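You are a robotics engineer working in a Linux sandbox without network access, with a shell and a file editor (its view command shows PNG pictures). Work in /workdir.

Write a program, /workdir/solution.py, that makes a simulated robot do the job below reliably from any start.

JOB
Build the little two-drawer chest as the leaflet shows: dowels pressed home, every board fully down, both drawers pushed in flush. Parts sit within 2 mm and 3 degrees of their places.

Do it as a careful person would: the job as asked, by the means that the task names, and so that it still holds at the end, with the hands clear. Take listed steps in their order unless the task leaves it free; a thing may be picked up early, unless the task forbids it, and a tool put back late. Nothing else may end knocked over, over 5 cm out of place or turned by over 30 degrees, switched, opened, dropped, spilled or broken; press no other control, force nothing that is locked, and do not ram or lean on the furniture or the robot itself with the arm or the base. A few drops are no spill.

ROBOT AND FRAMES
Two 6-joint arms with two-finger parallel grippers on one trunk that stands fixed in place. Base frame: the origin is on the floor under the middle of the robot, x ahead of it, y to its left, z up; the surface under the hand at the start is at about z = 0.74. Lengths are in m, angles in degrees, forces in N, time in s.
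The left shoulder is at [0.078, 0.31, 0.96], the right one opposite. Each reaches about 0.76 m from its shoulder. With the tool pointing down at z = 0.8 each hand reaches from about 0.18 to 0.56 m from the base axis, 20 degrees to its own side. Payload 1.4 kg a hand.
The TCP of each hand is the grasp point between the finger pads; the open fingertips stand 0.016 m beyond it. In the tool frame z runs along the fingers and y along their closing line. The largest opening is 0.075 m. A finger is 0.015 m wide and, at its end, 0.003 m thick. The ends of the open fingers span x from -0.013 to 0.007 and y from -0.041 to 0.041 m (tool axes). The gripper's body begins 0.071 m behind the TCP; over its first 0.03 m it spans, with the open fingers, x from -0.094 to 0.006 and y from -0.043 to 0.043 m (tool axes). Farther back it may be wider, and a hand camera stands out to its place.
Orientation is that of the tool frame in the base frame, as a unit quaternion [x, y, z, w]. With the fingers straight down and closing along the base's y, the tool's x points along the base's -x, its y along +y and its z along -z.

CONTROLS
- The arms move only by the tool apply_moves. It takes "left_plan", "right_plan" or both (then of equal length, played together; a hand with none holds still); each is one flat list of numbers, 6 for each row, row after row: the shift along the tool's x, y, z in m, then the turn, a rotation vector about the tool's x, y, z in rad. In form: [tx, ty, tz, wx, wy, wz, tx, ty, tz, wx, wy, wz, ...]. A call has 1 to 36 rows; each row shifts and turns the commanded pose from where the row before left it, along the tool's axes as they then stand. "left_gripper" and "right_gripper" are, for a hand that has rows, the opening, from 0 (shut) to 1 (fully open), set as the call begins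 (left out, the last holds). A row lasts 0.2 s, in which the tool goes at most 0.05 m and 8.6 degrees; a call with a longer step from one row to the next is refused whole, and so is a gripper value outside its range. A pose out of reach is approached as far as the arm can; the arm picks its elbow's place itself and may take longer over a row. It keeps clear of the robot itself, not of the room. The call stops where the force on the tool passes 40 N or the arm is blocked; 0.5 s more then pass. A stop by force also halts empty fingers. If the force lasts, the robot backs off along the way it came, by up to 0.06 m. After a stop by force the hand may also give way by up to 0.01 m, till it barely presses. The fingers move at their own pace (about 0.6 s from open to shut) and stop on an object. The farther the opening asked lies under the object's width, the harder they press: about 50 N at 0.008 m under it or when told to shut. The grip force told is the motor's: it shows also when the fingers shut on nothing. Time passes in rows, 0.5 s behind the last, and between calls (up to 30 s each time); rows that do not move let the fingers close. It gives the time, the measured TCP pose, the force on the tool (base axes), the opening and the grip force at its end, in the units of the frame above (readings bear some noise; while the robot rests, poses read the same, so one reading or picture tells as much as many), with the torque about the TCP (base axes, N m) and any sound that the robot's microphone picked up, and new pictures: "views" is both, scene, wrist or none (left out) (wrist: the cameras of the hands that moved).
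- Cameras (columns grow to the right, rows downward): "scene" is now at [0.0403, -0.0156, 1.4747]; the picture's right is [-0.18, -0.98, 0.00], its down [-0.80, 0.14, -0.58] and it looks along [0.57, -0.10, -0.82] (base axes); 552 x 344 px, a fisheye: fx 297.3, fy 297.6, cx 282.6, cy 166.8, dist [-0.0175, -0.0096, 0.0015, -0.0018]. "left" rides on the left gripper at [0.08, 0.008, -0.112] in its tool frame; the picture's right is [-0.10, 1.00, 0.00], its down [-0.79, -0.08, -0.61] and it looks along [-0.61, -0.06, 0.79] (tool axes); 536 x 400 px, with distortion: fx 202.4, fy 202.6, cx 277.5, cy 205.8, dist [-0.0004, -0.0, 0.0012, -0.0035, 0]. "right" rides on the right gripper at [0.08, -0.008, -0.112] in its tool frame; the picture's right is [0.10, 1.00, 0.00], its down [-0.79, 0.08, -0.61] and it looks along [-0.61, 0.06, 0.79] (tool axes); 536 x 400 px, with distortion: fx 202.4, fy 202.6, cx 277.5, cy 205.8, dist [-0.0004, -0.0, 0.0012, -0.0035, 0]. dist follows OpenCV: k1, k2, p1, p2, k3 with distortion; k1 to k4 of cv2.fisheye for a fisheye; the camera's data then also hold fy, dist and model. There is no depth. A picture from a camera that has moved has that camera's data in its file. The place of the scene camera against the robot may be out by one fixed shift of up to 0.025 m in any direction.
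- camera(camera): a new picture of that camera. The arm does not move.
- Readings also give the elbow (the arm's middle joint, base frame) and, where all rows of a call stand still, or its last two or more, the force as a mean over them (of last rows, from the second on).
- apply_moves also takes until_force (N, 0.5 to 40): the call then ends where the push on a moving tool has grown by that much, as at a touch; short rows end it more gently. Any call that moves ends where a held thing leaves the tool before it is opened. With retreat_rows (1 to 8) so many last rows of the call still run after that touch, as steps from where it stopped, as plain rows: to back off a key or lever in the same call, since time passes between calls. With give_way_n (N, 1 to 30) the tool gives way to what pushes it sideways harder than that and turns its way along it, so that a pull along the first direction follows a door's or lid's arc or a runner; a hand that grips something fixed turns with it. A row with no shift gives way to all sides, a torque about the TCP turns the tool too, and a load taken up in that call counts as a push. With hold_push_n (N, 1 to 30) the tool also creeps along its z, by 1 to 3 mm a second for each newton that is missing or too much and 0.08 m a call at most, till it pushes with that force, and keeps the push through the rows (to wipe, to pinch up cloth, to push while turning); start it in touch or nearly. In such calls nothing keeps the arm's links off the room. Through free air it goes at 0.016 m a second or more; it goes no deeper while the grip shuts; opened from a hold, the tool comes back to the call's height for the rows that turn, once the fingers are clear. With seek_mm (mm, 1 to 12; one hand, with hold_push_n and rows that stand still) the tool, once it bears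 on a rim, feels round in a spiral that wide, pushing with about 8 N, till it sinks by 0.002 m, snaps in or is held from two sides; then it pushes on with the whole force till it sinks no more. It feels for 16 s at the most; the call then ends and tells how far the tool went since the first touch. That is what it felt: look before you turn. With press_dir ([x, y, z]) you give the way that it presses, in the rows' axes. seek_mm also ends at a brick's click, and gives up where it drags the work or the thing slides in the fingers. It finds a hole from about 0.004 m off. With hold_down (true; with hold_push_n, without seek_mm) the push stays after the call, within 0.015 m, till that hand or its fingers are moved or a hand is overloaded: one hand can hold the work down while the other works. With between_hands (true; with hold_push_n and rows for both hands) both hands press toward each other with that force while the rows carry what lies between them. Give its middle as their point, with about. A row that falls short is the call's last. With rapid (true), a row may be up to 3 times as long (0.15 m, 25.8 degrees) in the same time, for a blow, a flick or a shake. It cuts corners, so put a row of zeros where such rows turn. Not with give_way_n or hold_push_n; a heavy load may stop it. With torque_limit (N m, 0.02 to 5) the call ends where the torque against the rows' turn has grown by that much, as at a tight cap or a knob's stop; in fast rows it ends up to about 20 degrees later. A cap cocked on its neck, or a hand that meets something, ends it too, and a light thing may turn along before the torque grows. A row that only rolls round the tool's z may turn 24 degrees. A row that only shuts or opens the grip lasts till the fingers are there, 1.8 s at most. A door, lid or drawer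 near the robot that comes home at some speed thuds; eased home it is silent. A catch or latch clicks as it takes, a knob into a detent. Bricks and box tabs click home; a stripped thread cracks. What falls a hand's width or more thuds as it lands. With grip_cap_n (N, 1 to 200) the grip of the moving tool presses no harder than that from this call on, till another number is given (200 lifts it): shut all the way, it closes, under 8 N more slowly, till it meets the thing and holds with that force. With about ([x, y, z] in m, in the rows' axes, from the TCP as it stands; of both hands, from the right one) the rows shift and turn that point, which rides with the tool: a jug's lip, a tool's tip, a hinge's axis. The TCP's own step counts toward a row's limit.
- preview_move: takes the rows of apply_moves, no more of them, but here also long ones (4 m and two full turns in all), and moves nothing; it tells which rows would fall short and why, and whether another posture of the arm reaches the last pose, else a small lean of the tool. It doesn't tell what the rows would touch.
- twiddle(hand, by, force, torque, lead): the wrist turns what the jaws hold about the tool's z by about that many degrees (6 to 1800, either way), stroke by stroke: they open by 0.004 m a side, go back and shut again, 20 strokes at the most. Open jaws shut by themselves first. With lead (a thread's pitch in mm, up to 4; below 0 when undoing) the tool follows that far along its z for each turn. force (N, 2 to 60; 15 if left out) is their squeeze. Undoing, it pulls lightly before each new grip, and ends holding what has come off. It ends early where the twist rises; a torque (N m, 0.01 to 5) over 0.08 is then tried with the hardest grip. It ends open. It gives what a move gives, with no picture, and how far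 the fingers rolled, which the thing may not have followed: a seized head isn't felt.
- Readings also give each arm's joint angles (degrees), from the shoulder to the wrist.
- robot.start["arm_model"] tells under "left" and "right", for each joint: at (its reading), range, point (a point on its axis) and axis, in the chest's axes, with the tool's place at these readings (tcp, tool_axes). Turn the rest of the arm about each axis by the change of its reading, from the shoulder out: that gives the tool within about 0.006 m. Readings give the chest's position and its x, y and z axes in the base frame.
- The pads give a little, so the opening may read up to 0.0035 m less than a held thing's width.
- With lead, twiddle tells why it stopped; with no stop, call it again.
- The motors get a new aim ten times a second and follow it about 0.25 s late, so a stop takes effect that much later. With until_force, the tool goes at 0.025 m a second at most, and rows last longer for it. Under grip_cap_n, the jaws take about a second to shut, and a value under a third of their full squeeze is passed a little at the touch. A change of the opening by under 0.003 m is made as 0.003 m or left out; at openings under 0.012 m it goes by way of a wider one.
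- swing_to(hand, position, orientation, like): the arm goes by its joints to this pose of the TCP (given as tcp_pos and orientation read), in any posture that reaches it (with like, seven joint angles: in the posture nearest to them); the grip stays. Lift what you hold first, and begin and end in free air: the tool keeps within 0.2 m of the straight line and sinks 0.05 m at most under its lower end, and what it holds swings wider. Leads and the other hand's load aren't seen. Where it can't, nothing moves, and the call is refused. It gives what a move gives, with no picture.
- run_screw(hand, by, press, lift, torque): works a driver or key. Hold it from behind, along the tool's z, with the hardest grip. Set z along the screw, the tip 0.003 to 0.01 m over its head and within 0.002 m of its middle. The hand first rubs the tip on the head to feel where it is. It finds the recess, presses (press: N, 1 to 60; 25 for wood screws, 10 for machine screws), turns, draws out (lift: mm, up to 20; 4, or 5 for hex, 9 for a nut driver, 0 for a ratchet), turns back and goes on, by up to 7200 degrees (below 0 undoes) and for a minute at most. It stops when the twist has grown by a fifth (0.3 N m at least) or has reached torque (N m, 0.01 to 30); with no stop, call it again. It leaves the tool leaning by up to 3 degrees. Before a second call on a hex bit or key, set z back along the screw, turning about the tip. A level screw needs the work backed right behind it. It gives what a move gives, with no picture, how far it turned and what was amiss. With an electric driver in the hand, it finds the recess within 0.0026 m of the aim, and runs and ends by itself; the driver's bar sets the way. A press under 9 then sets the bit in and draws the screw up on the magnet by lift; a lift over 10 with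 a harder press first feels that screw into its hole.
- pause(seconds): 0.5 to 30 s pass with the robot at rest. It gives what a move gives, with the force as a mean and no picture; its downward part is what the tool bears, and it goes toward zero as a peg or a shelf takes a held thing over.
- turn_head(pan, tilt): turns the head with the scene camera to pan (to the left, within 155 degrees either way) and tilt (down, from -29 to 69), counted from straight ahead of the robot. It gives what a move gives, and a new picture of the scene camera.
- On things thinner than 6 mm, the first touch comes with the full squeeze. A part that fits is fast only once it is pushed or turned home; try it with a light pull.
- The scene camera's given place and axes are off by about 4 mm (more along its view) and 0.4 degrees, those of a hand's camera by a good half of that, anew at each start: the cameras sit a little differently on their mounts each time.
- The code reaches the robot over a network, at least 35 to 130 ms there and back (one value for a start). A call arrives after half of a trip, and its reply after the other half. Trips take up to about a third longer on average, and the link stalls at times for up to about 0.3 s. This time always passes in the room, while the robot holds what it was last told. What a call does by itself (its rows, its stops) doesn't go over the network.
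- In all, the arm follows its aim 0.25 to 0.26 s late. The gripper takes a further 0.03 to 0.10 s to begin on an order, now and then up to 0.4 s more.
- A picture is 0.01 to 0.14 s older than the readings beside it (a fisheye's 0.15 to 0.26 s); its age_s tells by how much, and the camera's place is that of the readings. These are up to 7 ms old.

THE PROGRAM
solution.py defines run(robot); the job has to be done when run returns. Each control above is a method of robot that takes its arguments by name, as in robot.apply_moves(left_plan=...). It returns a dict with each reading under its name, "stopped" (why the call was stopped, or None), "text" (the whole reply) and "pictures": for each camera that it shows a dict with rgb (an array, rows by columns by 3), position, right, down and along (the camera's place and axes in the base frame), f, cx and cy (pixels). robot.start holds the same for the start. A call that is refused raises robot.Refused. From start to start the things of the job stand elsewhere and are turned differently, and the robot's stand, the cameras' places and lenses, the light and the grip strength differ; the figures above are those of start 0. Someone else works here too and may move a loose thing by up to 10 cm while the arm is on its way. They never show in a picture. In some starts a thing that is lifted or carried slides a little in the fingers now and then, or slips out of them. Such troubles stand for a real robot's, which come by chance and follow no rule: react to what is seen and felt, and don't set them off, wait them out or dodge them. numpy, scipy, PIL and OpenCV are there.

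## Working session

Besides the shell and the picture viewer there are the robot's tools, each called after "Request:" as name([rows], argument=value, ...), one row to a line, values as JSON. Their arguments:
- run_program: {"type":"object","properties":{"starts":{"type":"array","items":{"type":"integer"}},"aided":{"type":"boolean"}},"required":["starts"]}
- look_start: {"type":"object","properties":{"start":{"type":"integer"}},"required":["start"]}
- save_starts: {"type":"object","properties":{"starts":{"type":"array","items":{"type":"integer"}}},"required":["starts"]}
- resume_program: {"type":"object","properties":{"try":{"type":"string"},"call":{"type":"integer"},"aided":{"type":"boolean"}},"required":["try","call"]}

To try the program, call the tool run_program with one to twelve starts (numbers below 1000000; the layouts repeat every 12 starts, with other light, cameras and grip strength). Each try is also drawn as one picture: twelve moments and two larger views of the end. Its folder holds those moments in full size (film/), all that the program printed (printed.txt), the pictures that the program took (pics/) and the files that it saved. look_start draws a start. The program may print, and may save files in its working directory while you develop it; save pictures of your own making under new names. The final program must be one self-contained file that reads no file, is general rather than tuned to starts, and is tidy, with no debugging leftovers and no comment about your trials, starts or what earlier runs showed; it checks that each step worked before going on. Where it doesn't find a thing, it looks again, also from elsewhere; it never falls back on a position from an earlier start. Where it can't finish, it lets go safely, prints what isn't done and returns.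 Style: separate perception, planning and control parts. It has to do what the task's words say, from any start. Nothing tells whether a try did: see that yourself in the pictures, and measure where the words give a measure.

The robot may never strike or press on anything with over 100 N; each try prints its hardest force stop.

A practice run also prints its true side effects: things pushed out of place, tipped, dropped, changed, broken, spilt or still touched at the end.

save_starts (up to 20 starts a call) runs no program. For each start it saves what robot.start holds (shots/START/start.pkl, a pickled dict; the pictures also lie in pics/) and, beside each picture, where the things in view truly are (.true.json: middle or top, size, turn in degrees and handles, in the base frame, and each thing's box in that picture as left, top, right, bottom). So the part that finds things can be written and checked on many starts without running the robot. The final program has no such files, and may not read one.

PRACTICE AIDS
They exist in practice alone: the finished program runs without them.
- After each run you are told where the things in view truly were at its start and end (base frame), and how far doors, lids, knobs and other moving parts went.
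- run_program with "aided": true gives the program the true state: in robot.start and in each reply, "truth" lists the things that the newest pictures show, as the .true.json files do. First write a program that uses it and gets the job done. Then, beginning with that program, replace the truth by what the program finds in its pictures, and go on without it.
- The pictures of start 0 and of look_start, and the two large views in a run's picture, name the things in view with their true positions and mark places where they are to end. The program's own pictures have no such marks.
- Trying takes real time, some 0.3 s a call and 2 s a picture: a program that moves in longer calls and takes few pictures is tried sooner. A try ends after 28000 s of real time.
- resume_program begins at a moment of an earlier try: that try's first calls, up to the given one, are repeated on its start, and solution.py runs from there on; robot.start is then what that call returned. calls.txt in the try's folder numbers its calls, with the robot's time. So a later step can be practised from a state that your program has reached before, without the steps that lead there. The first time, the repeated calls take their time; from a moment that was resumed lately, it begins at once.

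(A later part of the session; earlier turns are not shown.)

Request:
run_program(starts=[126,127,128,129,130,131,132,133,134,135,136,137], aided=true)

```text
start 126: the program ran to its end; ended at 1474 s after 744 calls; force stops 0; side effects: dc back is still touched; picture: runs/037_start126/film.png
truly, at the start (base frame, m): chest plinth middle [0.588, -0.048, 0.757], turned -92.0 degrees; chest side middle [0.512, 0.234, 0.791], turned -92.0 degrees; chest partition middle [0.503, 0.14, 0.791], turned -92.0 degrees; chest side middle [0.511, 0.187, 0.791], turned -92.0 degrees; hardboard back middle [0.514, 0.277, 0.786], turned -2.0 degrees; chest top middle [0.403, -0.041, 0.794], turned -92.0 degrees; trinket drawer middle [0.401, -0.334, 0.785], turned -156.0 degrees; trinket drawer middle [0.58, -0.327, 0.785], turned -92.0 degrees; fluted dowel middle [0.42, -0.194, 0.753], turned 112.0 degrees; fluted dowel middle [0.537, -0.196, 0.753], turned 50.0 degrees; fluted dowel middle [0.682, -0.266, 0.75], turned -33.0 degrees; purple t-shirt middle [0.529, 0.458, 0.773], its own corners (two of the hem, then the upper outer ends) [[0.551, 0.401, 0.741], [0.504, 0.451, 0.741], [0.539, 0.563, 0.744], [0.565, 0.486, 0.741]], the middle of its top edge [0.559, 0.47, 0.802], 18% lying open; blue work board middle [0.503, -0.045, 0.757], turned -92.0 degrees; folded teal t-shirt middle [0.51, -0.583, 0.771], turned -89.0 degrees; folded teal t-shirt middle [0.519, -0.578, 0.75], turned -91.0 degrees
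truly, at the end (base frame, m): chest plinth middle [0.455, -0.041, 0.757], turned -90.0 degrees; chest side middle [0.454, 0.087, 0.808], turned -90.0 degrees; chest partition middle [0.449, -0.041, 0.808], turned -90.0 degrees; chest side middle [0.454, -0.168, 0.808], turned -90.0 degrees; hardboard back middle [0.234, -0.139, 0.885], turned -89.0 degrees; chest top middle [0.266, -0.011, 0.794], turned -92.0 degrees; trinket drawer middle [0.262, -0.334, 0.785], turned -156.0 degrees; trinket drawer middle [0.44, -0.328, 0.785], turned -92.0 degrees; blue work board middle [0.363, -0.045, 0.757], turned -92.0 degrees
set_dowels 531 1082; stand_uprights 693 1396; FAILED fit_back ^^^^^^^^^^^^^^^^^^^^^^^^^^^^^^^^^^^^^^^^^^^^^^^^^^^^^^^
  File "solution.py", line 1830, in send
    raise Trouble(fault)
<run_path>.Trouble: right hand out of reach, approached as far as the arm can

calls 744 t 1473.6 cpu 88

start 127: the program ran to its end; ended at 2018 s after 982 calls; force stops 0; side effects: none; picture: runs/037_start127/film.png
truly, at the start (base frame, m): chest plinth middle [0.571, 0.168, 0.757], turned -89.0 degrees; chest side middle [0.483, 0.446, 0.791], turned -89.0 degrees; chest partition middle [0.477, 0.352, 0.791], turned -89.0 degrees; chest side middle [0.483, 0.399, 0.791], turned -89.0 degrees; hardboard back middle [0.482, 0.489, 0.786], turned 1.0 degrees; chest top middle [0.386, 0.166, 0.794], turned -89.0 degrees; trinket drawer middle [0.404, -0.114, 0.785], turned -89.0 degrees; trinket drawer middle [0.607, -0.119, 0.785], turned -146.0 degrees; fluted dowel middle [0.395, -0.045, 0.753], turned 62.0 degrees; fluted dowel middle [0.483, 0.054, 0.753], turned 76.0 degrees; fluted dowel middle [0.436, 0.008, 0.753], turned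 -91.0 degrees; fluted dowel middle [0.678, 0.116, 0.744], turned 14.0 degrees; fluted dowel middle [0.416, -0.034, 0.753], turned 76.0 degrees; folded teal t-shirt middle [0.51, -0.383, 0.771], turned -89.0 degrees; blue work board middle [0.486, 0.167, 0.757], turned -89.0 degrees; folded teal t-shirt middle [0.518, -0.378, 0.75], turned -91.0 degrees
truly, at the end (base frame, m): chest plinth middle [0.575, 0.168, 0.757], turned -90.0 degrees; chest side middle [0.575, 0.295, 0.808], turned -91.0 degrees; chest partition middle [0.569, 0.168, 0.808], turned -89.0 degrees; chest side middle [0.575, 0.04, 0.808], turned -89.0 degrees; chest top middle [0.575, 0.168, 0.861], turned -90.0 degrees; trinket drawer middle [0.557, 0.232, 0.802], turned -90.0 degrees; trinket drawer middle [0.556, 0.104, 0.802], turned -88.0 degrees; folded teal t-shirt middle [0.51, -0.383, 0.771], turned -89.0 degrees; purple t-shirt middle [0.529, 0.657, 0.773], its own corners (two of the hem, then the upper outer ends) [[0.551, 0.601, 0.741], [0.504, 0.651, 0.741], [0.54, 0.763, 0.744], [0.565, 0.685, 0.741]], the middle of its top edge [0.559, 0.67, 0.802], 18% lying open; folded teal t-shirt middle [0.518, -0.378, 0.75], turned -91.0 degrees
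set_dowels 638 1271; stand_uprights 760 1518; fit_back 802 1611; put_top_on 837 1681; slide_drawers_in 948 1950; put_board_back 980 2009; <lambda> 982 2018; calls 982 t 2018.0 cpu 120

start 128: the program ran to its end; ended at 3826 s after 1447 calls; force stops 1, the hardest at 44 N; side effects: none; picture: runs/037_start128/film.png
truly, at the start (base frame, m): chest plinth middle [0.6, -0.012, 0.757], turned -91.0 degrees; chest side middle [0.521, 0.269, 0.791], turned -91.0 degrees; chest partition middle [0.512, 0.175, 0.791], turned -91.0 degrees; chest side middle [0.52, 0.222, 0.791], turned -91.0 degrees; hardboard back middle [0.522, 0.312, 0.786], turned -1.0 degrees; chest top middle [0.415, -0.008, 0.794], turned -91.0 degrees; trinket drawer middle [0.425, -0.288, 0.785], turned -91.0 degrees; trinket drawer middle [0.568, -0.29, 0.785], turned 178.0 degrees; fluted dowel middle [0.429, -0.216, 0.753], turned 95.0 degrees; fluted dowel middle [0.628, -0.167, 0.753], turned 60.0 degrees; fluted dowel middle [0.597, -0.163, 0.753], turned 101.0 degrees; fluted dowel middle [0.651, -0.228, 0.753], turned 146.0 degrees; blue work board middle [0.515, -0.01, 0.757], turned -91.0 degrees; purple t-shirt middle [0.529, 0.507, 0.773], its own corners (two of the hem, then the upper outer ends) [[0.551, 0.451, 0.741], [0.504, 0.501, 0.741], [0.54, 0.613, 0.744], [0.565, 0.535, 0.741]], the middle of its top edge [0.559, 0.52, 0.802], 18% lying open; folded teal t-shirt middle [0.51, -0.533, 0.771], turned -89.0 degrees; folded teal t-shirt middle [0.518, -0.528, 0.75], turned -91.0 degrees
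truly, at the end (base frame, m): chest plinth middle [0.491, -0.011, 0.762], turned -91.0 degrees; chest side middle [0.41, 0.269, 0.792], turned -91.0 degrees; chest partition middle [0.403, 0.176, 0.793], turned -91.0 degrees; chest side middle [0.409, 0.223, 0.793], turned -91.0 degrees; hardboard back middle [0.41, 0.312, 0.786], turned -1.0 degrees; chest top middle [0.311, -0.004, 0.799], turned -90.0 degrees; trinket drawer middle [0.318, -0.329, 0.794], turned -89.0 degrees; trinket drawer middle [0.462, -0.287, 0.794], turned 178.0 degrees; fluted dowel middle [0.52, -0.138, 0.776], turned -146.0 degrees; fluted dowel middle [0.448, -0.137, 0.776], turned 125.0 degrees; fluted dowel middle [0.522, -0.011, 0.775], turned 74.0 degrees; fluted dowel middle [0.523, 0.117, 0.773], turned 126.0 degrees; fluted dowel middle [0.451, 0.118, 0.773], turned -126.0 degrees; blue work board middle [0.406, -0.01, 0.762], turned -91.0 degrees; purple t-shirt middle [0.529, 0.507, 0.773], its own corners (two of the hem, then the upper outer ends) [[0.551, 0.451, 0.741], [0.504, 0.501, 0.741], [0.54, 0.613, 0.744], [0.565, 0.535, 0.741]], the middle of its top edge [0.559, 0.52, 0.802], 18% lying open; folded teal t-shirt middle [0.51, -0.533, 0.771], turned -89.0 degrees
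FAILED set_dowels 
    return self.take_next()
           ~~~~~~~~~~~~~~^^
  File "solution.py", line 2469, in take_next
    raise Trouble('no loose dowel can be taken')
<run_path>.Trouble: no loose dowel can be taken

calls 1447 t 3826.2 cpu 544

start 129: the program ran to its end; ended at 2080 s after 1067 calls; force stops 0; side effects: none; picture: runs/037_start129/film.png
truly, at the start (base frame, m): chest plinth middle [0.585, 0.1, 0.757], turned -90.0 degrees; chest side middle [0.5, 0.379, 0.791], turned -90.0 degrees; chest partition middle [0.494, 0.285, 0.791], turned -90.0 degrees; chest side middle [0.5, 0.332, 0.791], turned -90.0 degrees; hardboard back middle [0.5, 0.422, 0.786], turned 0.0 degrees; chest top middle [0.4, 0.1, 0.794], turned -90.0 degrees; trinket drawer middle [0.415, -0.18, 0.785], turned -90.0 degrees; trinket drawer middle [0.582, -0.2, 0.785], turned 78.0 degrees; fluted dowel middle [0.442, -0.048, 0.753], turned -50.0 degrees; fluted dowel middle [0.478, -0.049, 0.753], turned 87.0 degrees; fluted dowel middle [0.585, -0.056, 0.753], turned 99.0 degrees; fluted dowel middle [0.522, -0.103, 0.753], turned 95.0 degrees; blue work board middle [0.5, 0.1, 0.757], turned -90.0 degrees; folded teal t-shirt middle [0.51, -0.433, 0.771], turned -89.0 degrees; folded teal t-shirt middle [0.518, -0.428, 0.75], turned -91.0 degrees
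truly, at the end (base frame, m): chest plinth middle [0.58, 0.098, 0.757], turned -91.0 degrees; chest side middle [0.581, 0.226, 0.808], turned -91.0 degrees; chest partition middle [0.573, 0.098, 0.808], turned -91.0 degrees; chest side middle [0.578, -0.03, 0.808], turned -91.0 degrees; chest top middle [0.579, 0.098, 0.861], turned -91.0 degrees; trinket drawer middle [0.563, 0.162, 0.802], turned -90.0 degrees; trinket drawer middle [0.561, 0.034, 0.802], turned -90.0 degrees; folded teal t-shirt middle [0.51, -0.433, 0.771], turned -89.0 degrees; purple t-shirt middle [0.529, 0.607, 0.773], its own corners (two of the hem, then the upper outer ends) [[0.551, 0.551, 0.741], [0.504, 0.601, 0.741], [0.54, 0.713, 0.744], [0.565, 0.635, 0.741]], the middle of its top edge [0.559, 0.62, 0.802], 18% lying open; folded teal t-shirt middle [0.518, -0.428, 0.75], turned -91.0 degrees
set_dowels 620 1186; stand_uprights 779 1488; fit_back 825 1583; put_top_on 865 1670; slide_drawers_in 1031 2009; put_board_back 1065 2071; <lambda> 1067 2080; calls 1067 t 2080.2 cpu 118

start 130: the program ran to its end; ended at 1257 s after 614 calls; force stops 0; side effects: none; picture: runs/037_start130/film.png
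truly, at the start (base frame, m): chest plinth middle [0.585, -0.05, 0.757], turned -90.0 degrees; chest side middle [0.5, 0.229, 0.791], turned -90.0 degrees; chest partition middle [0.493, 0.135, 0.791], turned -90.0 degrees; chest side middle [0.5, 0.182, 0.791], turned -90.0 degrees; hardboard back middle [0.5, 0.272, 0.786], turned 0.0 degrees; chest top middle [0.4, -0.05, 0.794], turned -90.0 degrees; trinket drawer middle [0.397, -0.354, 0.785], turned -157.0 degrees; trinket drawer middle [0.687, -0.346, 0.785], turned -104.0 degrees; fluted dowel middle [0.416, -0.201, 0.753], turned -71.0 degrees; fluted dowel middle [0.44, -0.228, 0.767], turned -90.0 degrees; fluted dowel middle [0.498, -0.277, 0.753], turned -57.0 degrees; fluted dowel middle [0.557, -0.292, 0.753], turned -79.0 degrees; fluted dowel middle [0.707, -0.133, 0.744], turned -21.0 degrees; purple t-shirt middle [0.529, 0.457, 0.773], its own corners (two of the hem, then the upper outer ends) [[0.551, 0.401, 0.741], [0.504, 0.451, 0.741], [0.54, 0.563, 0.744], [0.565, 0.485, 0.741]], the middle of its top edge [0.559, 0.47, 0.802], 18% lying open; blue work board middle [0.5, -0.05, 0.757], turned -90.0 degrees; folded teal t-shirt middle [0.51, -0.583, 0.771], turned -89.0 degrees
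truly, at the end (base frame, m): chest plinth middle [0.45, -0.048, 0.757], turned -90.0 degrees; chest side middle [0.363, 0.235, 0.792], turned -90.0 degrees; chest partition middle [0.444, -0.049, 0.808], turned -90.0 degrees; chest side middle [0.377, 0.204, 0.794], turned -90.0 degrees; hardboard back middle [0.363, 0.273, 0.786], turned 0.0 degrees; chest top middle [0.264, -0.018, 0.794], turned -90.0 degrees; trinket drawer middle [0.264, -0.353, 0.785], turned -157.0 degrees; trinket drawer middle [0.478, -0.343, 0.785], turned -152.0 degrees; fluted dowel middle [0.48, -0.176, 0.77], turned -69.0 degrees; fluted dowel middle [0.408, -0.176, 0.77], turned -150.0 degrees; fluted dowel middle [0.407, 0.079, 0.77], turned 11.0 degrees; fluted dowel middle [0.479, 0.079, 0.77], turned 73.0 degrees; purple t-shirt middle [0.529, 0.457, 0.773], its own corners (two of the hem, then the upper outer ends) [[0.551, 0.401, 0.741], [0.504, 0.451, 0.741], [0.54, 0.563, 0.744], [0.565, 0.485, 0.741]], the middle of its top edge [0.559, 0.47, 0.802], 18% lying open; folded teal t-shirt middle [0.51, -0.583, 0.771], turned -89.0 degrees; folded teal t-shirt middle [0.518, -0.578, 0.75], turned -91.0 degrees
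set_dowels 512 1051; FAILED stand_uprights ^^^^^^^^^^^^^^^^^^^^^^
  File "solution.py", line 2307, in fetch
    raise Trouble(f'no hand can bring the {part.name} to its place')
<run_path>.Trouble: no hand can bring the right side to its place

calls 614 t 1257.3 cpu 77

start 131: the program ran to its end; ended at 1565 s after 764 calls; force stops 0; side effects: dc back is still touched; picture: runs/037_start131/film.png
truly, at the start (base frame, m): chest plinth middle [0.635, -0.05, 0.757], turned -90.0 degrees; chest side middle [0.55, 0.229, 0.791], turned -90.0 degrees; chest partition middle [0.543, 0.135, 0.791], turned -90.0 degrees; chest side middle [0.55, 0.182, 0.791], turned -90.0 degrees; hardboard back middle [0.55, 0.272, 0.786], turned 0.0 degrees; chest top middle [0.45, -0.05, 0.794], turned -90.0 degrees; trinket drawer middle [0.424, -0.352, 0.785], turned -138.0 degrees; trinket drawer middle [0.642, -0.362, 0.785], turned -101.0 degrees; fluted dowel middle [0.552, -0.256, 0.753], turned 55.0 degrees; fluted dowel middle [0.703, -0.229, 0.753], turned -54.0 degrees; fluted dowel middle [0.45, -0.205, 0.753], turned 82.0 degrees; fluted dowel middle [0.743, -0.127, 0.744], turned 2.0 degrees; fluted dowel middle [0.556, -0.204, 0.753], turned 70.0 degrees; blue work board middle [0.55, -0.05, 0.757], turned -90.0 degrees; purple t-shirt middle [0.579, 0.457, 0.773], its own corners (two of the hem, then the upper outer ends) [[0.601, 0.401, 0.741], [0.554, 0.451, 0.741], [0.59, 0.563, 0.744], [0.615, 0.485, 0.741]], the middle of its top edge [0.609, 0.47, 0.802], 18% lying open
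truly, at the end (base frame, m): chest plinth middle [0.467, -0.048, 0.757], turned -90.0 degrees; chest side middle [0.466, 0.079, 0.808], turned -90.0 degrees; chest partition middle [0.461, -0.048, 0.808], turned -90.0 degrees; chest side middle [0.467, -0.175, 0.808], turned -90.0 degrees; hardboard back middle [0.309, -0.031, 0.88], turned -63.0 degrees; chest top middle [0.284, -0.018, 0.794], turned -90.0 degrees; trinket drawer middle [0.258, -0.351, 0.785], turned -137.0 degrees; trinket drawer middle [0.476, -0.36, 0.785], turned -100.0 degrees; blue work board middle [0.382, -0.048, 0.757], turned -90.0 degrees
set_dowels 569 1148; stand_uprights 703 1411; FAILED fit_back ^^^^^^^^^^^^^^^^^^^^^^^^^^^^^^^^^^^^^^^^^^^^^^^^^^^^^^^
  File "solution.py", line 1830, in send
    raise Trouble(fault)
<run_path>.Trouble: right hand out of reach, approached as far as the arm can

calls 764 t 1564.8 cpu 94

start 132: the program ran to its end; ended at 2238 s after 1069 calls; force stops 0; side effects: none; picture: runs/037_start132/film.png
truly, at the start (base frame, m): chest plinth middle [0.62, 0.015, 0.757], turned -90.0 degrees; chest side middle [0.535, 0.294, 0.791], turned -90.0 degrees; chest partition middle [0.528, 0.2, 0.791], turned -90.0 degrees; chest side middle [0.535, 0.247, 0.791], turned -90.0 degrees; hardboard back middle [0.535, 0.337, 0.786], turned 0.0 degrees; chest top middle [0.435, 0.015, 0.794], turned -90.0 degrees; trinket drawer middle [0.451, -0.265, 0.785], turned -90.0 degrees; trinket drawer middle [0.623, -0.265, 0.785], turned -90.0 degrees; fluted dowel middle [0.67, -0.186, 0.753], turned -4.0 degrees; fluted dowel middle [0.737, -0.126, 0.744], turned 5.0 degrees; fluted dowel middle [0.534, -0.136, 0.753], turned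 57.0 degrees; purple t-shirt middle [0.579, 0.557, 0.773], its own corners (two of the hem, then the upper outer ends) [[0.601, 0.501, 0.741], [0.554, 0.551, 0.741], [0.59, 0.663, 0.744], [0.615, 0.585, 0.741]], the middle of its top edge [0.609, 0.57, 0.802], 18% lying open; folded teal t-shirt middle [0.56, -0.483, 0.771], turned -89.0 degrees; folded teal t-shirt middle [0.568, -0.478, 0.75], turned -91.0 degrees
truly, at the end (base frame, m): chest plinth middle [0.614, 0.017, 0.757], turned -90.0 degrees; chest side middle [0.614, 0.145, 0.808], turned -90.0 degrees; chest partition middle [0.607, 0.017, 0.808], turned -90.0 degrees; chest side middle [0.613, -0.111, 0.808], turned -90.0 degrees; chest top middle [0.613, 0.017, 0.861], turned -90.0 degrees; trinket drawer middle [0.597, 0.081, 0.802], turned -91.0 degrees; trinket drawer middle [0.594, -0.047, 0.802], turned -89.0 degrees; folded teal t-shirt middle [0.56, -0.483, 0.771], turned -89.0 degrees; purple t-shirt middle [0.579, 0.557, 0.773], its own corners (two of the hem, then the upper outer ends) [[0.601, 0.501, 0.741], [0.554, 0.551, 0.741], [0.59, 0.663, 0.744], [0.615, 0.585, 0.741]], the middle of its top edge [0.609, 0.57, 0.802], 18% lying open; folded teal t-shirt middle [0.568, -0.478, 0.75], turned -91.0 degrees
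set_dowels 615 1298; stand_uprights 770 1597; fit_back 827 1721; put_top_on 901 1876; slide_drawers_in 1034 2165; put_board_back 1067 2228; <lambda> 1069 2238; calls 1069 t 2237.8 cpu 138

start 133: the program ran to its end; ended at 5272 s after 1816 calls; force stops 0; side effects: dc dowel4 on the floor; picture: runs/037_start133/film.png
truly, at the start (base frame, m): chest plinth middle [0.585, 0.1, 0.757], turned -90.0 degrees; chest side middle [0.5, 0.379, 0.791], turned -90.0 degrees; chest partition middle [0.493, 0.285, 0.791], turned -90.0 degrees; chest side middle [0.5, 0.332, 0.791], turned -90.0 degrees; hardboard back middle [0.5, 0.422, 0.786], turned 0.0 degrees; chest top middle [0.4, 0.1, 0.794], turned -90.0 degrees; trinket drawer middle [0.415, -0.18, 0.785], turned -90.0 degrees; trinket drawer middle [0.56, -0.184, 0.785], turned 174.0 degrees; fluted dowel middle [0.445, -0.107, 0.753], turned 38.0 degrees; fluted dowel middle [0.377, -0.053, 0.753], turned 71.0 degrees; fluted dowel middle [0.698, 0.02, 0.744], turned 135.0 degrees; fluted dowel middle [0.385, -0.107, 0.753], turned -83.0 degrees; blue work board middle [0.5, 0.1, 0.757], turned -90.0 degrees; folded teal t-shirt middle [0.51, -0.433, 0.771], turned -89.0 degrees; folded teal t-shirt middle [0.518, -0.428, 0.75], turned -91.0 degrees
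truly, at the end (base frame, m): chest plinth middle [0.505, 0.101, 0.757], turned -89.0 degrees; chest side middle [0.417, 0.379, 0.791], turned -89.0 degrees; chest partition middle [0.411, 0.285, 0.791], turned -89.0 degrees; chest side middle [0.417, 0.332, 0.791], turned -89.0 degrees; hardboard back middle [0.417, 0.422, 0.786], turned 1.0 degrees; chest top middle [0.29, 0.128, 0.794], turned -89.0 degrees; trinket drawer middle [0.289, -0.213, 0.785], turned -110.0 degrees; trinket drawer middle [0.483, -0.183, 0.785], turned 175.0 degrees; fluted dowel middle [0.464, -0.027, 0.77], turned -53.0 degrees; fluted dowel middle [0.461, 0.228, 0.77], turned 43.0 degrees; fluted dowel middle [0.536, -0.027, 0.77], turned 80.0 degrees; fluted dowel middle [0.535, 0.101, 0.77], turned 146.0 degrees; fluted dowel middle [0.533, 0.229, 0.77], turned 178.0 degrees; chest leaflet middle [0.851, 0.095, 0.873], turned -89.0 degrees; blue work board middle [0.42, 0.1, 0.757], turned -89.0 degrees; purple t-shirt middle [0.529, 0.608, 0.773], its own corners (two of the hem, then the upper outer ends) [[0.551, 0.551, 0.741], [0.504, 0.601, 0.741], [0.539, 0.713, 0.744], [0.565, 0.636, 0.741]], the middle of its top edge [0.559, 0.62, 0.802], 18% lying open
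FAILED set_dowels 
    return self.take_next()
           ~~~~~~~~~~~~~~^^
  File "solution.py", line 2469, in take_next
    raise Trouble('no loose dowel can be taken')
<run_path>.Trouble: no loose dowel can be taken

calls 1816 t 5272.3 cpu 733

start 134: the program ran to its end; ended at 2260 s after 1039 calls; force stops 0; side effects: none; picture: runs/037_start134/film.png
truly, at the start (base frame, m): chest plinth middle [0.585, 0.2, 0.757], turned -90.0 degrees; chest side middle [0.5, 0.479, 0.791], turned -90.0 degrees; chest partition middle [0.493, 0.385, 0.791], turned -90.0 degrees; chest side middle [0.5, 0.432, 0.791], turned -90.0 degrees; hardboard back middle [0.5, 0.522, 0.786], turned 0.0 degrees; chest top middle [0.4, 0.2, 0.794], turned -90.0 degrees; trinket drawer middle [0.394, -0.1, 0.785], turned -7.0 degrees; trinket drawer middle [0.587, -0.08, 0.785], turned -90.0 degrees; fluted dowel middle [0.48, 0.022, 0.767], turned -76.0 degrees; fluted dowel middle [0.437, -0.002, 0.753], turned 68.0 degrees; fluted dowel middle [0.58, 0.053, 0.753], turned 52.0 degrees; blue work board middle [0.5, 0.2, 0.757], turned -90.0 degrees; folded teal t-shirt middle [0.51, -0.333, 0.771], turned -89.0 degrees; folded teal t-shirt middle [0.518, -0.328, 0.75], turned -91.0 degrees
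truly, at the end (base frame, m): chest plinth middle [0.586, 0.201, 0.757], turned -90.0 degrees; chest side middle [0.586, 0.329, 0.808], turned -90.0 degrees; chest partition middle [0.58, 0.201, 0.808], turned -89.0 degrees; chest side middle [0.587, 0.073, 0.808], turned -90.0 degrees; chest top middle [0.586, 0.201, 0.861], turned -90.0 degrees; trinket drawer middle [0.569, 0.137, 0.802], turned -89.0 degrees; trinket drawer middle [0.568, 0.265, 0.802], turned -90.0 degrees; purple t-shirt middle [0.529, 0.708, 0.773], its own corners (two of the hem, then the upper outer ends) [[0.551, 0.651, 0.741], [0.504, 0.701, 0.741], [0.539, 0.813, 0.744], [0.565, 0.736, 0.741]], the middle of its top edge [0.559, 0.72, 0.802], 18% lying open; folded teal t-shirt middle [0.51, -0.333, 0.771], turned -89.0 degrees; folded teal t-shirt middle [0.518, -0.328, 0.75], turned -91.0 degrees; blue work board middle [0.499, 0.198, 0.757], turned -91.0 degrees
set_dowels 657 1412; stand_uprights 779 1660; fit_back 824 1755; put_top_on 857 1831; slide_drawers_in 1006 2185; put_board_back 1037 2250; <lambda> 1039 2260; calls 1039 t 2259.6 cpu 134

start 135: the program ran to its end; ended at 1984 s after 997 calls; force stops 0; side effects: none; picture: runs/037_start135/film.png
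truly, at the start (base frame, m): chest plinth middle [0.6, 0.04, 0.757], turned -90.0 degrees; chest side middle [0.516, 0.32, 0.791], turned -90.0 degrees; chest partition middle [0.509, 0.226, 0.791], turned -90.0 degrees; chest side middle [0.516, 0.273, 0.791], turned -90.0 degrees; hardboard back middle [0.516, 0.363, 0.786], turned 0.0 degrees; chest top middle [0.415, 0.041, 0.794], turned -90.0 degrees; trinket drawer middle [0.447, -0.275, 0.785], turned -92.0 degrees; trinket drawer middle [0.601, -0.24, 0.785], turned -90.0 degrees; fluted dowel middle [0.508, -0.168, 0.753], turned -148.0 degrees; fluted dowel middle [0.691, -0.105, 0.753], turned 167.0 degrees; fluted dowel middle [0.648, -0.139, 0.753], turned 43.0 degrees; fluted dowel middle [0.457, -0.179, 0.753], turned -43.0 degrees; fluted dowel middle [0.396, -0.113, 0.753], turned 98.0 degrees; blue work board middle [0.515, 0.041, 0.757], turned -90.0 degrees; folded teal t-shirt middle [0.51, -0.483, 0.771], turned -89.0 degrees; folded teal t-shirt middle [0.518, -0.478, 0.75], turned -91.0 degrees
truly, at the end (base frame, m): chest plinth middle [0.593, 0.041, 0.757], turned -90.0 degrees; chest side middle [0.593, 0.169, 0.808], turned -90.0 degrees; chest partition middle [0.587, 0.041, 0.808], turned -90.0 degrees; chest side middle [0.594, -0.086, 0.808], turned -90.0 degrees; chest top middle [0.593, 0.041, 0.861], turned -90.0 degrees; trinket drawer middle [0.576, -0.022, 0.802], turned -90.0 degrees; trinket drawer middle [0.574, 0.105, 0.802], turned -91.0 degrees; folded teal t-shirt middle [0.51, -0.483, 0.771], turned -89.0 degrees; purple t-shirt middle [0.529, 0.557, 0.773], its own corners (two of the hem, then the upper outer ends) [[0.551, 0.501, 0.741], [0.504, 0.551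, 0.741], [0.54, 0.663, 0.744], [0.565, 0.585, 0.741]], the middle of its top edge [0.559, 0.57, 0.802], 18% lying open; folded teal t-shirt middle [0.518, -0.478, 0.75], turned -91.0 degrees
set_dowels 512 1023; stand_uprights 644 1269; fit_back 720 1426; put_top_on 852 1668; slide_drawers_in 962 1917; put_board_back 995 1975; <lambda> 997 1984; calls 997 t 1984.2 cpu 105

start 136: the program ran to its end; ended at 5028 s after 1828 calls; force stops 0; side effects: dc dowel2 on the floor; picture: runs/037_start136/film.png
truly, at the start (base frame, m): chest plinth middle [0.584, 0.198, 0.757], turned -89.0 degrees; chest side middle [0.493, 0.475, 0.791], turned -89.0 degrees; chest partition middle [0.488, 0.381, 0.791], turned -89.0 degrees; chest side middle [0.494, 0.428, 0.791], turned -89.0 degrees; hardboard back middle [0.492, 0.518, 0.786], turned 1.0 degrees; chest top middle [0.399, 0.193, 0.794], turned -89.0 degrees; trinket drawer middle [0.377, -0.116, 0.785], turned -76.0 degrees; trinket drawer middle [0.542, -0.086, 0.785], turned 17.0 degrees; fluted dowel middle [0.437, -0.013, 0.753], turned 87.0 degrees; fluted dowel middle [0.398, -0.015, 0.753], turned -171.0 degrees; fluted dowel middle [0.702, 0.056, 0.744], turned -166.0 degrees; fluted dowel middle [0.682, -0.052, 0.753], turned -100.0 degrees; blue work board middle [0.499, 0.196, 0.757], turned -89.0 degrees; folded teal t-shirt middle [0.51, -0.333, 0.771], turned -89.0 degrees; folded teal t-shirt middle [0.518, -0.328, 0.75], turned -91.0 degrees
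truly, at the end (base frame, m): chest plinth middle [0.496, 0.198, 0.757], turned -88.0 degrees; chest side middle [0.402, 0.474, 0.791], turned -88.0 degrees; chest partition middle [0.398, 0.38, 0.791], turned -88.0 degrees; chest side middle [0.403, 0.427, 0.791], turned -88.0 degrees; hardboard back middle [0.401, 0.517, 0.786], turned 2.0 degrees; chest top middle [0.31, 0.192, 0.794], turned -88.0 degrees; trinket drawer middle [0.289, -0.117, 0.785], turned -76.0 degrees; trinket drawer middle [0.436, -0.122, 0.785], turned 17.0 degrees; fluted dowel middle [0.53, 0.072, 0.771], turned -110.0 degrees; blue work board middle [0.41, 0.196, 0.757], turned -88.0 degrees; folded teal t-shirt middle [0.518, -0.328, 0.75], turned -91.0 degrees; folded teal t-shirt middle [0.51, -0.333, 0.771], turned -89.0 degrees; chest leaflet middle [0.832, 0.186, 0.873], turned -88.0 degrees
FAILED set_dowels ^^^^^^^^^^^^^^^^^^^^^^^^^^^^^^^^^^^^^^^^^^^^^^^^^^^^^^^^^^^^^^
  File "solution.py", line 3037, in persist
    raise Trouble('the step makes no headway')
<run_path>.Trouble: the step makes no headway

calls 1828 t 5027.9 cpu 585

start 137: the program ran to its end; ended at 2188 s after 1077 calls; force stops 0; side effects: none; picture: runs/037_start137/film.png
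truly, at the start (base frame, m): chest plinth middle [0.597, 0.155, 0.757], turned -91.0 degrees; chest side middle [0.518, 0.436, 0.791], turned -91.0 degrees; chest partition middle [0.509, 0.342, 0.791], turned -91.0 degrees; chest side middle [0.517, 0.389, 0.791], turned -91.0 degrees; hardboard back middle [0.519, 0.479, 0.786], turned -1.0 degrees; chest top middle [0.412, 0.159, 0.794], turned -91.0 degrees; trinket drawer middle [0.421, -0.121, 0.785], turned -91.0 degrees; trinket drawer middle [0.613, -0.173, 0.785], turned -96.0 degrees; fluted dowel middle [0.408, -0.019, 0.767], turned -91.0 degrees; fluted dowel middle [0.487, -0.048, 0.753], turned 76.0 degrees; fluted dowel middle [0.585, -0.044, 0.753], turned 76.0 degrees; fluted dowel middle [0.497, 0.025, 0.753], turned 10.0 degrees; fluted dowel middle [0.688, 0.011, 0.753], turned 151.0 degrees; blue work board middle [0.512, 0.157, 0.757], turned -91.0 degrees; folded teal t-shirt middle [0.51, -0.383, 0.771], turned -89.0 degrees; folded teal t-shirt middle [0.518, -0.378, 0.75], turned -91.0 degrees
truly, at the end (base frame, m): chest plinth middle [0.586, 0.157, 0.757], turned -91.0 degrees; chest side middle [0.588, 0.285, 0.808], turned -91.0 degrees; chest partition middle [0.58, 0.157, 0.808], turned -91.0 degrees; chest side middle [0.585, 0.029, 0.808], turned -91.0 degrees; chest top middle [0.586, 0.157, 0.861], turned -91.0 degrees; trinket drawer middle [0.569, 0.221, 0.802], turned -92.0 degrees; trinket drawer middle [0.568, 0.093, 0.802], turned -90.0 degrees; folded teal t-shirt middle [0.51, -0.383, 0.771], turned -89.0 degrees; purple t-shirt middle [0.529, 0.658, 0.773], its own corners (two of the hem, then the upper outer ends) [[0.551, 0.601, 0.741], [0.504, 0.651,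 0.741], [0.539, 0.763, 0.744], [0.565, 0.686, 0.741]], the middle of its top edge [0.559, 0.67, 0.802], 18% lying open; folded teal t-shirt middle [0.518, -0.378, 0.75], turned -91.0 degrees
set_dowels 649 1315; stand_uprights 795 1596; fit_back 847 1709; put_top_on 887 1782; slide_drawers_in 1037 2108; put_board_back 1075 2178; <lambda> 1077 2188; calls 1077 t 2187.5 cpu 134
```

```bash
cd /workdir; cat dev/lg.sh; for r in 126 131; do echo "--- $r"; sed -n '/checkpoint stand_uprights/,$p' runs/037_start$r/log.txt | grep -v '^ ' | cut -c1-230 | head -40; done
```

```text
#!/bin/bash
# usage: lg.sh RUN from to [regex] [width]
awk -v a=$2 -v b=$3 '{n=substr($1,2)+0} /^\[/ && n>=a && n<=b' /workdir/runs/$1/log.txt | grep -E "${4:-.}" | sed -E "s/np.float64//g;s/ unseen \[\]//;s/, /,/g;s/\.0([],])/\1/g;s/; the commanded pose is now the measured one//g;s/the (left|right) tool went since the first touch/went/;s/,'stopped in row [0-9]+ \((left|right) hand\)': '[^']*'//;s/it sank and bears again,or is held from two sides/SANK/;s/stopped in row/row/;s/^\[([0-9]+) [0-9]+s\]/\1/" | cut -c1-${5:-190}
--- 126
[693 1396s] checkpoint stand_uprights
[693 1396s] next_stop [350.0, -49.5] False [np.float64(-0.0), np.float64(-0.3)]
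[693 1396s] == take back ([0.2, 322.9, -0.2], [-0.1, 0.1, -0.2]) ([1.8, 322.3, 37.0], 90.0, 0) left -2.9 [-100.0, 0.0, 71.0] [ 0.  0. -1.]
[694 1399s] wary l [-90.9, 321.9, 121.7]
[695 1400s] look l [(162, 170)] unseen []
[697 1402s] look l [(159, 163)] unseen []
[701 1408s] settle l [0.6, -0.5, 0.1]
[702 1408s] look l [(148, 156)] unseen []
[703 1410s] settle l [1.1, 0.5, -0.1]
[704 1411s] look l [(137, 149)] unseen []
[705 1412s] fingers l 0.0 2.2 tip [-98.7, 322.6, 54.6]
[707 1415s] look l [(143, 150)] unseen [] ('held', (8, 6), [-98.7, 0.1, 71.2], [-0.01, -0.0, -1.0])
[707 1415s] == pass_on back right -2.9 [60.3, -0.0, 67.3] [-0.64  0.   -0.77]
[709 1421s] look l [(175, 180)] unseen [] ('held', (8, 8), [-98.7, 0.0, 71.6], [-0.01, -0.0, -1.0])
[710 1429s]   ! {'right hand out of reach, approached as far as the arm can': 'row 33 (row 33: the arm would meet the other arm; short by 0.007 m and 2.0 degrees)'}
[710 1429s] TROUBLE right hand out of reach, approached as far as the arm can
[710 1429s] == recover 
[714 1432s] == pass_on back right -2.9 [60.3, -0.0, 67.3] [-0.64  0.   -0.77]
[717 1442s] look l [(204, 214)] unseen [] ('held', (8, 8), [-98.7, 0.1, 71.8], [-0.02, -0.0, -1.0])
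[719 1452s]   ! {'right hand out of reach, approached as far as the arm can': 'row 5 (row 5: the arm would meet the other arm; short by 0.005 m and 2.0 degrees)'}
[719 1452s] TROUBLE right hand out of reach, approached as far as the arm can
[719 1452s] == recover 
[723 1456s] == pass_on back right -2.9 [60.3, -0.0, 67.3] [-0.64  0.   -0.77]
[724 1457s]   ! {'right hand out of reach, approached as far as the arm can': 'row 1 (row 1: the arm would meet the other arm; short by 0.01 m and 0.0 degrees)'}
[724 1457s] TROUBLE right hand out of reach, approached as far as the arm can
[724 1457s] == recover 
[727 1459s] TROUBLE swing_to was refused: it found no way there; nothing moved
[728 1460s] == pass_on back right -2.9 [60.3, -0.0, 67.3] [-0.64  0.   -0.77]
[729 1461s]   ! {'right hand out of reach, approached as far as the arm can': 'row 1 (row 1: the arm would meet the other arm; short by 0.017 m and 0.0 degrees)'}
[729 1461s] TROUBLE right hand out of reach, approached as far as the arm can
[729 1461s] == recover 
[733 1464s] == pass_on back right -2.9 [60.3, -0.0, 67.3] [-0.64  0.   -0.77]
[734 1466s]   ! {'right hand out of reach, approached as far as the arm can': 'row 1 (row 1: the arm would meet the other arm; short by 0.018 m and 0.0 degrees)'}
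[734 1466s] TROUBLE right hand out of reach, approached as far as the arm can
[734 1466s] == recover 
[737 1467s] TROUBLE swing_to was refused: it found no way there; nothing moved
[738 1468s] == pass_on back right -2.9 [60.3, -0.0, 67.3] [-0.64  0.   -0.77]
[739 1470s]   ! {'right hand out of reach, approached as far as the arm can': 'row 1 (row 1: the arm would meet the other arm; short by 0.017 m and 0.0 degrees)'}
[739 1470s] TROUBLE right hand out of reach, approached as far as the arm can
[739 1470s] == recover 
--- 131
[703 1411s] checkpoint stand_uprights
[703 1411s] next_stop [370.4, -45.3] False [np.float64(-0.0), np.float64(-0.6)]
[703 1411s] == take back ([-0.0, 322.1, 1.1], [-0.3, 0.3, 0.2]) ([-1.0, 322.0, 37.0], 90.0, 0) left -2.9 [-100.0, 0.0, 71.0] [ 0.  0. -1.]
[705 1417s] look l [(127, 130)] unseen []
[706 1419s] settle l [-0.2, -0.1, -0.3]
[707 1419s] look l [(125, 129)] unseen []
[708 1421s] settle l [-0.9, -0.4, -0.3]
[709 1422s] look l [(113, 123)] unseen []
[710 1423s] fingers l 0.0 2.2 tip [-100.9, 322.3, 55.7]
[712 1426s] look l [(120, 122)] unseen [] ('held', (6, 6), [-101.1, 0.2, 70.1], [-0.0, -0.0, -1.0])
[712 1426s] == pass_on back right -2.9 [60.3, -0.0, 67.3] [-0.64  0.   -0.77]
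[715 1438s] look l [(126, 133)] unseen [] ('held', (6, 5), [-101.1, 0.2, 70.1], [-0.0, -0.0, -1.0])
[716 1445s]   ! {'right hand out of reach, approached as far as the arm can': 'row 28 (row 28: the arm would meet the other arm; short by 0.007 m and 1.0 degrees)'}
[716 1445s] TROUBLE right hand out of reach, approached as far as the arm can
[716 1445s] == recover 
[720 1448s] == pass_on back right -2.9 [60.3, -0.0, 67.3] [-0.64  0.   -0.77]
[723 1458s] look l [(178, 190)] unseen [] ('held', (6, 6), [-101.3, 0.1, 70.0], [0.0, -0.0, -1.0])
[724 1465s]   ! {'right hand out of reach, approached as far as the arm can': 'row 31 (row 31: the arm would meet the other arm; short by 0.006 m and 2.0 degrees)'}
[724 1465s] TROUBLE right hand out of reach, approached as far as the arm can
[724 1465s] == recover 
[728 1468s] == pass_on back right -2.9 [60.3, -0.0, 67.3] [-0.64  0.   -0.77]
[731 1478s] look l [(190, 201)] unseen [] ('held', (6, 6), [-101.4, 0.1, 69.9], [0.0, -0.0, -1.0])
[732 1486s]   ! {'right hand out of reach, approached as far as the arm can': 'row 32 (row 32: the arm would meet the other arm; short by 0.013 m and 4.0 degrees)'}
[732 1486s] TROUBLE right hand out of reach, approached as far as the arm can
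[732 1486s] == recover 
[736 1489s] == pass_on back right -2.9 [60.3, -0.0, 67.3] [-0.64  0.   -0.77]
[739 1499s] look l [(181, 191)] unseen [] ('held', (6, 6), [-101.4, 0.2, 69.9], [0.0, -0.0, -1.0])
[740 1506s]   ! {'right hand out of reach, approached as far as the arm can': 'row 31 (row 31: the arm would meet the other arm; short by 0.011 m and 3.0 degrees)'}
[740 1506s] TROUBLE right hand out of reach, approached as far as the arm can
[740 1506s] == recover 
[744 1509s] == pass_on back right -2.9 [60.3, -0.0, 67.3] [-0.64  0.   -0.77]
[747 1519s] look l [(155, 160)] unseen [] ('held', (6, 6), [-101.4, 0.2, 69.8], [0.0, -0.0, -1.0])
[748 1526s]   ! {'right hand out of reach, approached as far as the arm can': 'row 29 (row 29: the arm would meet the other arm; short by 0.003 m and 1.0 degrees)'}
[748 1526s] TROUBLE right hand out of reach, approached as far as the arm can
[748 1526s] == recover 
[751 1528s] TROUBLE swing_to was refused: it found no way there; nothing moved
[752 1529s] == pass_on back right -2.9 [60.3, -0.0, 67.3] [-0.64  0.   -0.77]
[755 1538s] look l [(160, 164)] unseen [] ('held', (6, 6), [-101.4, 0.3, 69.9], [0.0, -0.0, -1.0])
[756 1545s]   ! {'right hand out of reach, approached as far as the arm can': 'row 29 (row 29: the arm would meet the other arm; short by 0.007 m and 2.0 degrees)'}
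[756 1545s] TROUBLE right hand out of reach, approached as far as the arm can
```

```bash
cd /workdir; cat src/i_control.py
```

```text
# ======================================================================================
# Control: moving the soft arms, gripping, pressing and looking
# ======================================================================================

def rows_along(hand, joints):
    tools = [forward(q, hand) for q in joints]
    return np.array([step_between(a, b) for a, b in zip(tools, tools[1:])])


def paced(paths, steps):
    """Joint angles, row by row, along the hands' paths: with given row lengths, starting and ending gently."""
    moves = np.array([rows_along(hand, path) for hand, path in paths.items()])
    sizes = np.maximum(np.linalg.norm(moves[..., :3], axis=2), np.linalg.norm(moves[..., 3:], axis=2) / 3.2).max(axis=0)
    run = np.r_[0, np.cumsum(sizes / steps + 1e-9)]
    for count in itertools.count(1):
        speeds = np.minimum(1, np.minimum(np.arange(1, count + 1) / 2, np.arange(count, 0, -1) / 3))
        if speeds.sum() >= run[-1]:
            break
    marks = np.r_[0, np.cumsum(speeds), speeds.sum()] * run[-1] / speeds.sum()
    return {hand: np.array([np.interp(marks, run, column) for column in path.T]).T for hand, path in paths.items()}


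def parked(hand):
    """Joint angles that keep a hand out of the way and out of the scene camera's view."""
    side = 1 if hand == 'left' else -1
    return backward(pose([0.28, side * 0.53, 0.97], tool_axes(side * 20 * DEG, 15 * DEG)), hand)


class Rig:
    """Works the robot, and keeps the world and the calibration in step with it."""

    def __init__(self, robot, world):
        self.robot, self.world = robot, world
        self.arms = {hand: Arm(hand, robot.start) for hand in HANDS}
        lenses = {hand: Picture(robot.start['pictures'][hand], hand) for hand in HANDS}
        self.cal = Calibration({hand: inverse(forward(arm.q, hand)) @ lenses[hand].given for hand, arm in self.arms.items()})
        self.plan = Planner(world, self.cal, self.arms, lenses)
        self.tool = self.plan.tool
        self.onlooker, self.snaps = None, 0

    def call(self, name, **arguments):
        try:
            reply = getattr(self.robot, name)(**arguments)
        except self.robot.Refused as refusal:
            raise Trouble(f'{name} was refused: {refusal}')
        for hand, arm in self.arms.items():
            if hand + '_tcp_pos' in reply:
                moved = arm.read(reply)
                if moved > 0.15 * DEG:
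                    self.cal.travelled(hand, moved)
        if reply.get('stopped'):
            self.forget_command(*HANDS)
        self.snaps += 'snap' in str(reply.get('heard'))
        self.carry()
        return reply

    def carry(self):
        for part in self.world.parts():
            if part.hand:
                part.pose = self.tool(part.hand) @ part.grip

    def send(self, joints, opening=None, **options):
        """One call of rows through the joint angles of one or both hands; raises Trouble if they do not all run."""
        for hand, path in joints.items():
            options[hand + '_plan'] = rows_along(hand, path).ravel().tolist()
            if opening is not None:
                options[hand + '_gripper'] = float(np.clip(opening / FULL_OPENING, 0, 1))
            self.arms[hand].command = path[-1]
        try:
            reply = self.call('apply_moves', **options)
            fault = reply['stopped'] or next((key for key in reply if 'hand out of reach' in key), None)
            if fault:
                raise Trouble(fault)
        except Trouble:
            self.forget_command(*HANDS)
            raise
        return reply

    def hold_still(self, *hands, rows=1, **options):
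        return self.send({hand: [self.arms[hand].command] * (rows + 1) for hand in hands}, **options)

    def forget_command(self, *hands):
        for arm in map(self.arms.get, hands):
            arm.command, arm.command_known, arm.sag = arm.q, False, np.zeros(6)

    def follow(self, paths, steps, opening=None):
        joints = paced({hand: np.vstack([self.arms[hand].command, path]) for hand, path in paths.items()}, steps)
        for first in range(0, min(map(len, joints.values())) - 1, 36):
            self.send({hand: path[first:first + 37] for hand, path in joints.items()}, opening)

    def regain_command(self, hand):
        """Puts the command where the arm is, after a call that has left it unknown."""
        arm = self.arms[hand]
        if not arm.command_known:
            tool, arm.command = forward(arm.q, hand), arm.q
            with contextlib.suppress(Trouble):
                self.call('swing_to', hand=hand, position=tool[:3, 3].tolist(),
                          orientation=Rotation.from_matrix(tool[:3, :3]).as_quat().tolist())
            arm.command_known = True

    def move(self, hand, goal, opening=None, wary=False):
        """Takes a hand to some joint angles along a free way, and tells if it got there; if wary, it stops short of a tight spot."""
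        arm, load = self.arms[hand], self.world.load(hand)
        if not np.all(np.isfinite(goal)):
            raise Trouble(f'the {hand} hand does not reach')
        self.onlooker = None if hand == self.onlooker else self.onlooker
        self.regain_command(hand)
        opening = None if load else opening
        path, clear = self.plan.route(hand, goal, max(arm.width, opening or 0))
        stop = np.flatnonzero(clear[:np.flatnonzero(clear < 0.011).max(initial=0)] > 0.015).max(initial=0)
        short = wary and stop > 6
        if short:
            path, clear = path[:stop + 1], clear[:stop + 1]
        steps = np.clip(1.2 * np.minimum(clear[1:], clear[:-1]), 0.008, 0.03 if load else 0.04)
        fade = np.clip(np.linspace(4, -4, len(path)), 0, 1)[:, None]
        last = np.clip((path[-1] - path[max(-4, -len(path))]) / STICKING, -1, 1)
        path = path + fade * (arm.command - arm.q) + fade[::-1] * 0.8 * STICKING * last
        arm.sag = np.zeros(6)
        self.follow({hand: path[1:]}, steps, opening)
        if np.abs(arm.command - arm.q).max() > 2.2 * DEG:
            self.forget_command(hand)
        return not short

    def travel(self, hand, tool, opening=None):
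        """Takes a hand to a pose, with a look before any tight spot."""
        if not self.move(hand, self.cal.joints(hand, tool), opening, wary=True):
            self.look(hand)
            self.move(hand, self.cal.joints(hand, tool), opening)

    def go(self, hand, tool, opening=None):
        """Takes a hand to a pose, with the other one out of its way."""
        if self.plan.near(hand, tool):
            self.park(other(hand))
        self.travel(hand, tool, opening)

    def park(self, *hands):
        for hand in hands:
            if np.abs(self.arms[hand].q - parked(hand)).max() > 5 * DEG:
                self.move(hand, parked(hand))

    def course(self, hand, goal, force=(0, 0, 0), point=TIP_MIDDLE):
        """Commands that move a hand straight to a pose, leading each joint by its friction and by a force to be added."""
        self.regain_command(hand)
        arm = self.arms[hand]
        start, shares = self.tool(hand) @ pose(point), np.linspace(0, 1, 9)
        tools = np.array([blend(start, goal @ pose(point), share) for share in shares]) @ pose(-point)
        path = self.cal.joints(hand, tools, arm.sense)
        way = path[-1] - path[0]
        path += self.cal.joints(hand, goal, np.where(np.abs(way) > 0.15 * DEG, np.sign(way), arm.sense)) - path[-1]
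        if joint_room(path).min() < min(joint_room(arm.q), 0) - 6 * DEG:
            raise Trouble(f'the {hand} hand does not reach')
        moving = np.abs(way) > np.array([0.03, 0.03, 0.04, 0.06, 0.08, 0.25]) * DEG
        lead = arm.command - arm.q
        taut = (lead - arm.sag) * np.sign(way) > 0.5 * STICKING
        lead = np.where(moving & ~taut, arm.sag + STICKING * np.sign(way), lead)
        extra = jacobian(path[-1], hand, point)[:3].T @ self.cal.board()[:3, :3] @ force / STIFFNESS
        path = path[1:] + lead + shares[1:, None] * extra
        path[-1] = np.where(moving, path[-1], arm.command + extra)
        return path

    def glide(self, hand, goal, step=0.008, **options):
        self.follow({hand: self.course(hand, goal, **options)}, step)

    def is_at(self, hand, goal, point, within, way, turn):
        """Whether a point of a hand is where the goal puts it; along a given way it may be further off."""
        error = apply(self.tool(hand), point) - apply(goal, point)
        askew = np.linalg.norm(step_between(self.tool(hand), goal)[3:])
        return np.linalg.norm(error - 0.6 * (error @ way) * way) < within and askew < turn

    def settle(self, hand, goal, point=TIP_MIDDLE, within=0.0008, tries=4, way=UP, turn=DEG):
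        """Corrects a hand until it is at its goal, or has had so many tries."""
        for _ in range(tries):
            if self.is_at(hand, goal, point, within, way, turn):
                break
            self.glide(hand, goal, point=point)

    def relax(self, *hands):
        """Takes back the commands to where the arms are, so that they no longer push."""
        for hand in hands:
            self.regain_command(hand)
        self.follow({hand: [self.arms[hand].q] for hand in hands}, 0.015)
        for hand in hands:
            self.arms[hand].sag = np.zeros(6)

    def rise(self, hand, height, step=0.01):
        """Lifts a hand straight up, or as nearly so as the arm can."""
        self.glide(hand, self.cal.tool(hand, self.plan.lifted(hand, self.arms[hand].q, height)), step)

    def press(self, hand, force):
        """Presses straight down for some seconds."""
        try:
            self.call('apply_moves', hold_push_n=force, press_dir=(-self.tool(hand)[2, :3]).tolist(), **{hand + '_plan': [0.0] * 6 * 20})
        finally:
            self.forget_command(hand)
            self.world.chest.stir(1)

    def set_fingers(self, hand, opening, **options):
        self.hold_still(hand, opening=opening, **options)
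        return self.arms[hand].width

    def release(self, hand, opening):
        load = self.world.load(hand)
        if load:
            load.hand = load.errand = None
        self.set_fingers(hand, opening)
        self.world.chest.stir(0.5)

    def look(self, *hands):
        """Takes pictures, also with an onlooker's camera, and refines all by them; tells the pictures and the parts seen."""
        hands += (self.onlooker,) * (self.onlooker not in (None, *hands))
        reply = self.hold_still(*hands, views='wrist')
        pictures = [Picture(reply['pictures'][hand], hand) for hand in hands]
        for picture in pictures:
            arm = self.arms[picture.hand]
            picture.pose, picture.cov, _ = self.cal.expect(arm.hand, arm.q, arm.sense)
        blockers = [self.world.room] + [self.plan.hand(hand) for hand in HANDS]
        tools = {hand: self.tool(hand) for hand in HANDS}
        parts = self.world.parts()
        seen = observe(pictures, parts, blockers)
        for picture in pictures:
            picture.blockers, picture.solids = blockers, Solids(parts + blockers[1:])
            tools[picture.hand] = picture.pose @ self.cal.fingers[picture.hand]
            if picture.sound:
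                self.cal.learn(picture.hand, self.arms[picture.hand].q, self.arms[picture.hand].sense, picture)
        for part in seen:
            if part.hand:
                part.grip = inverse(tools[part.hand]) @ part.pose
        self.carry()
        return pictures, seen
```

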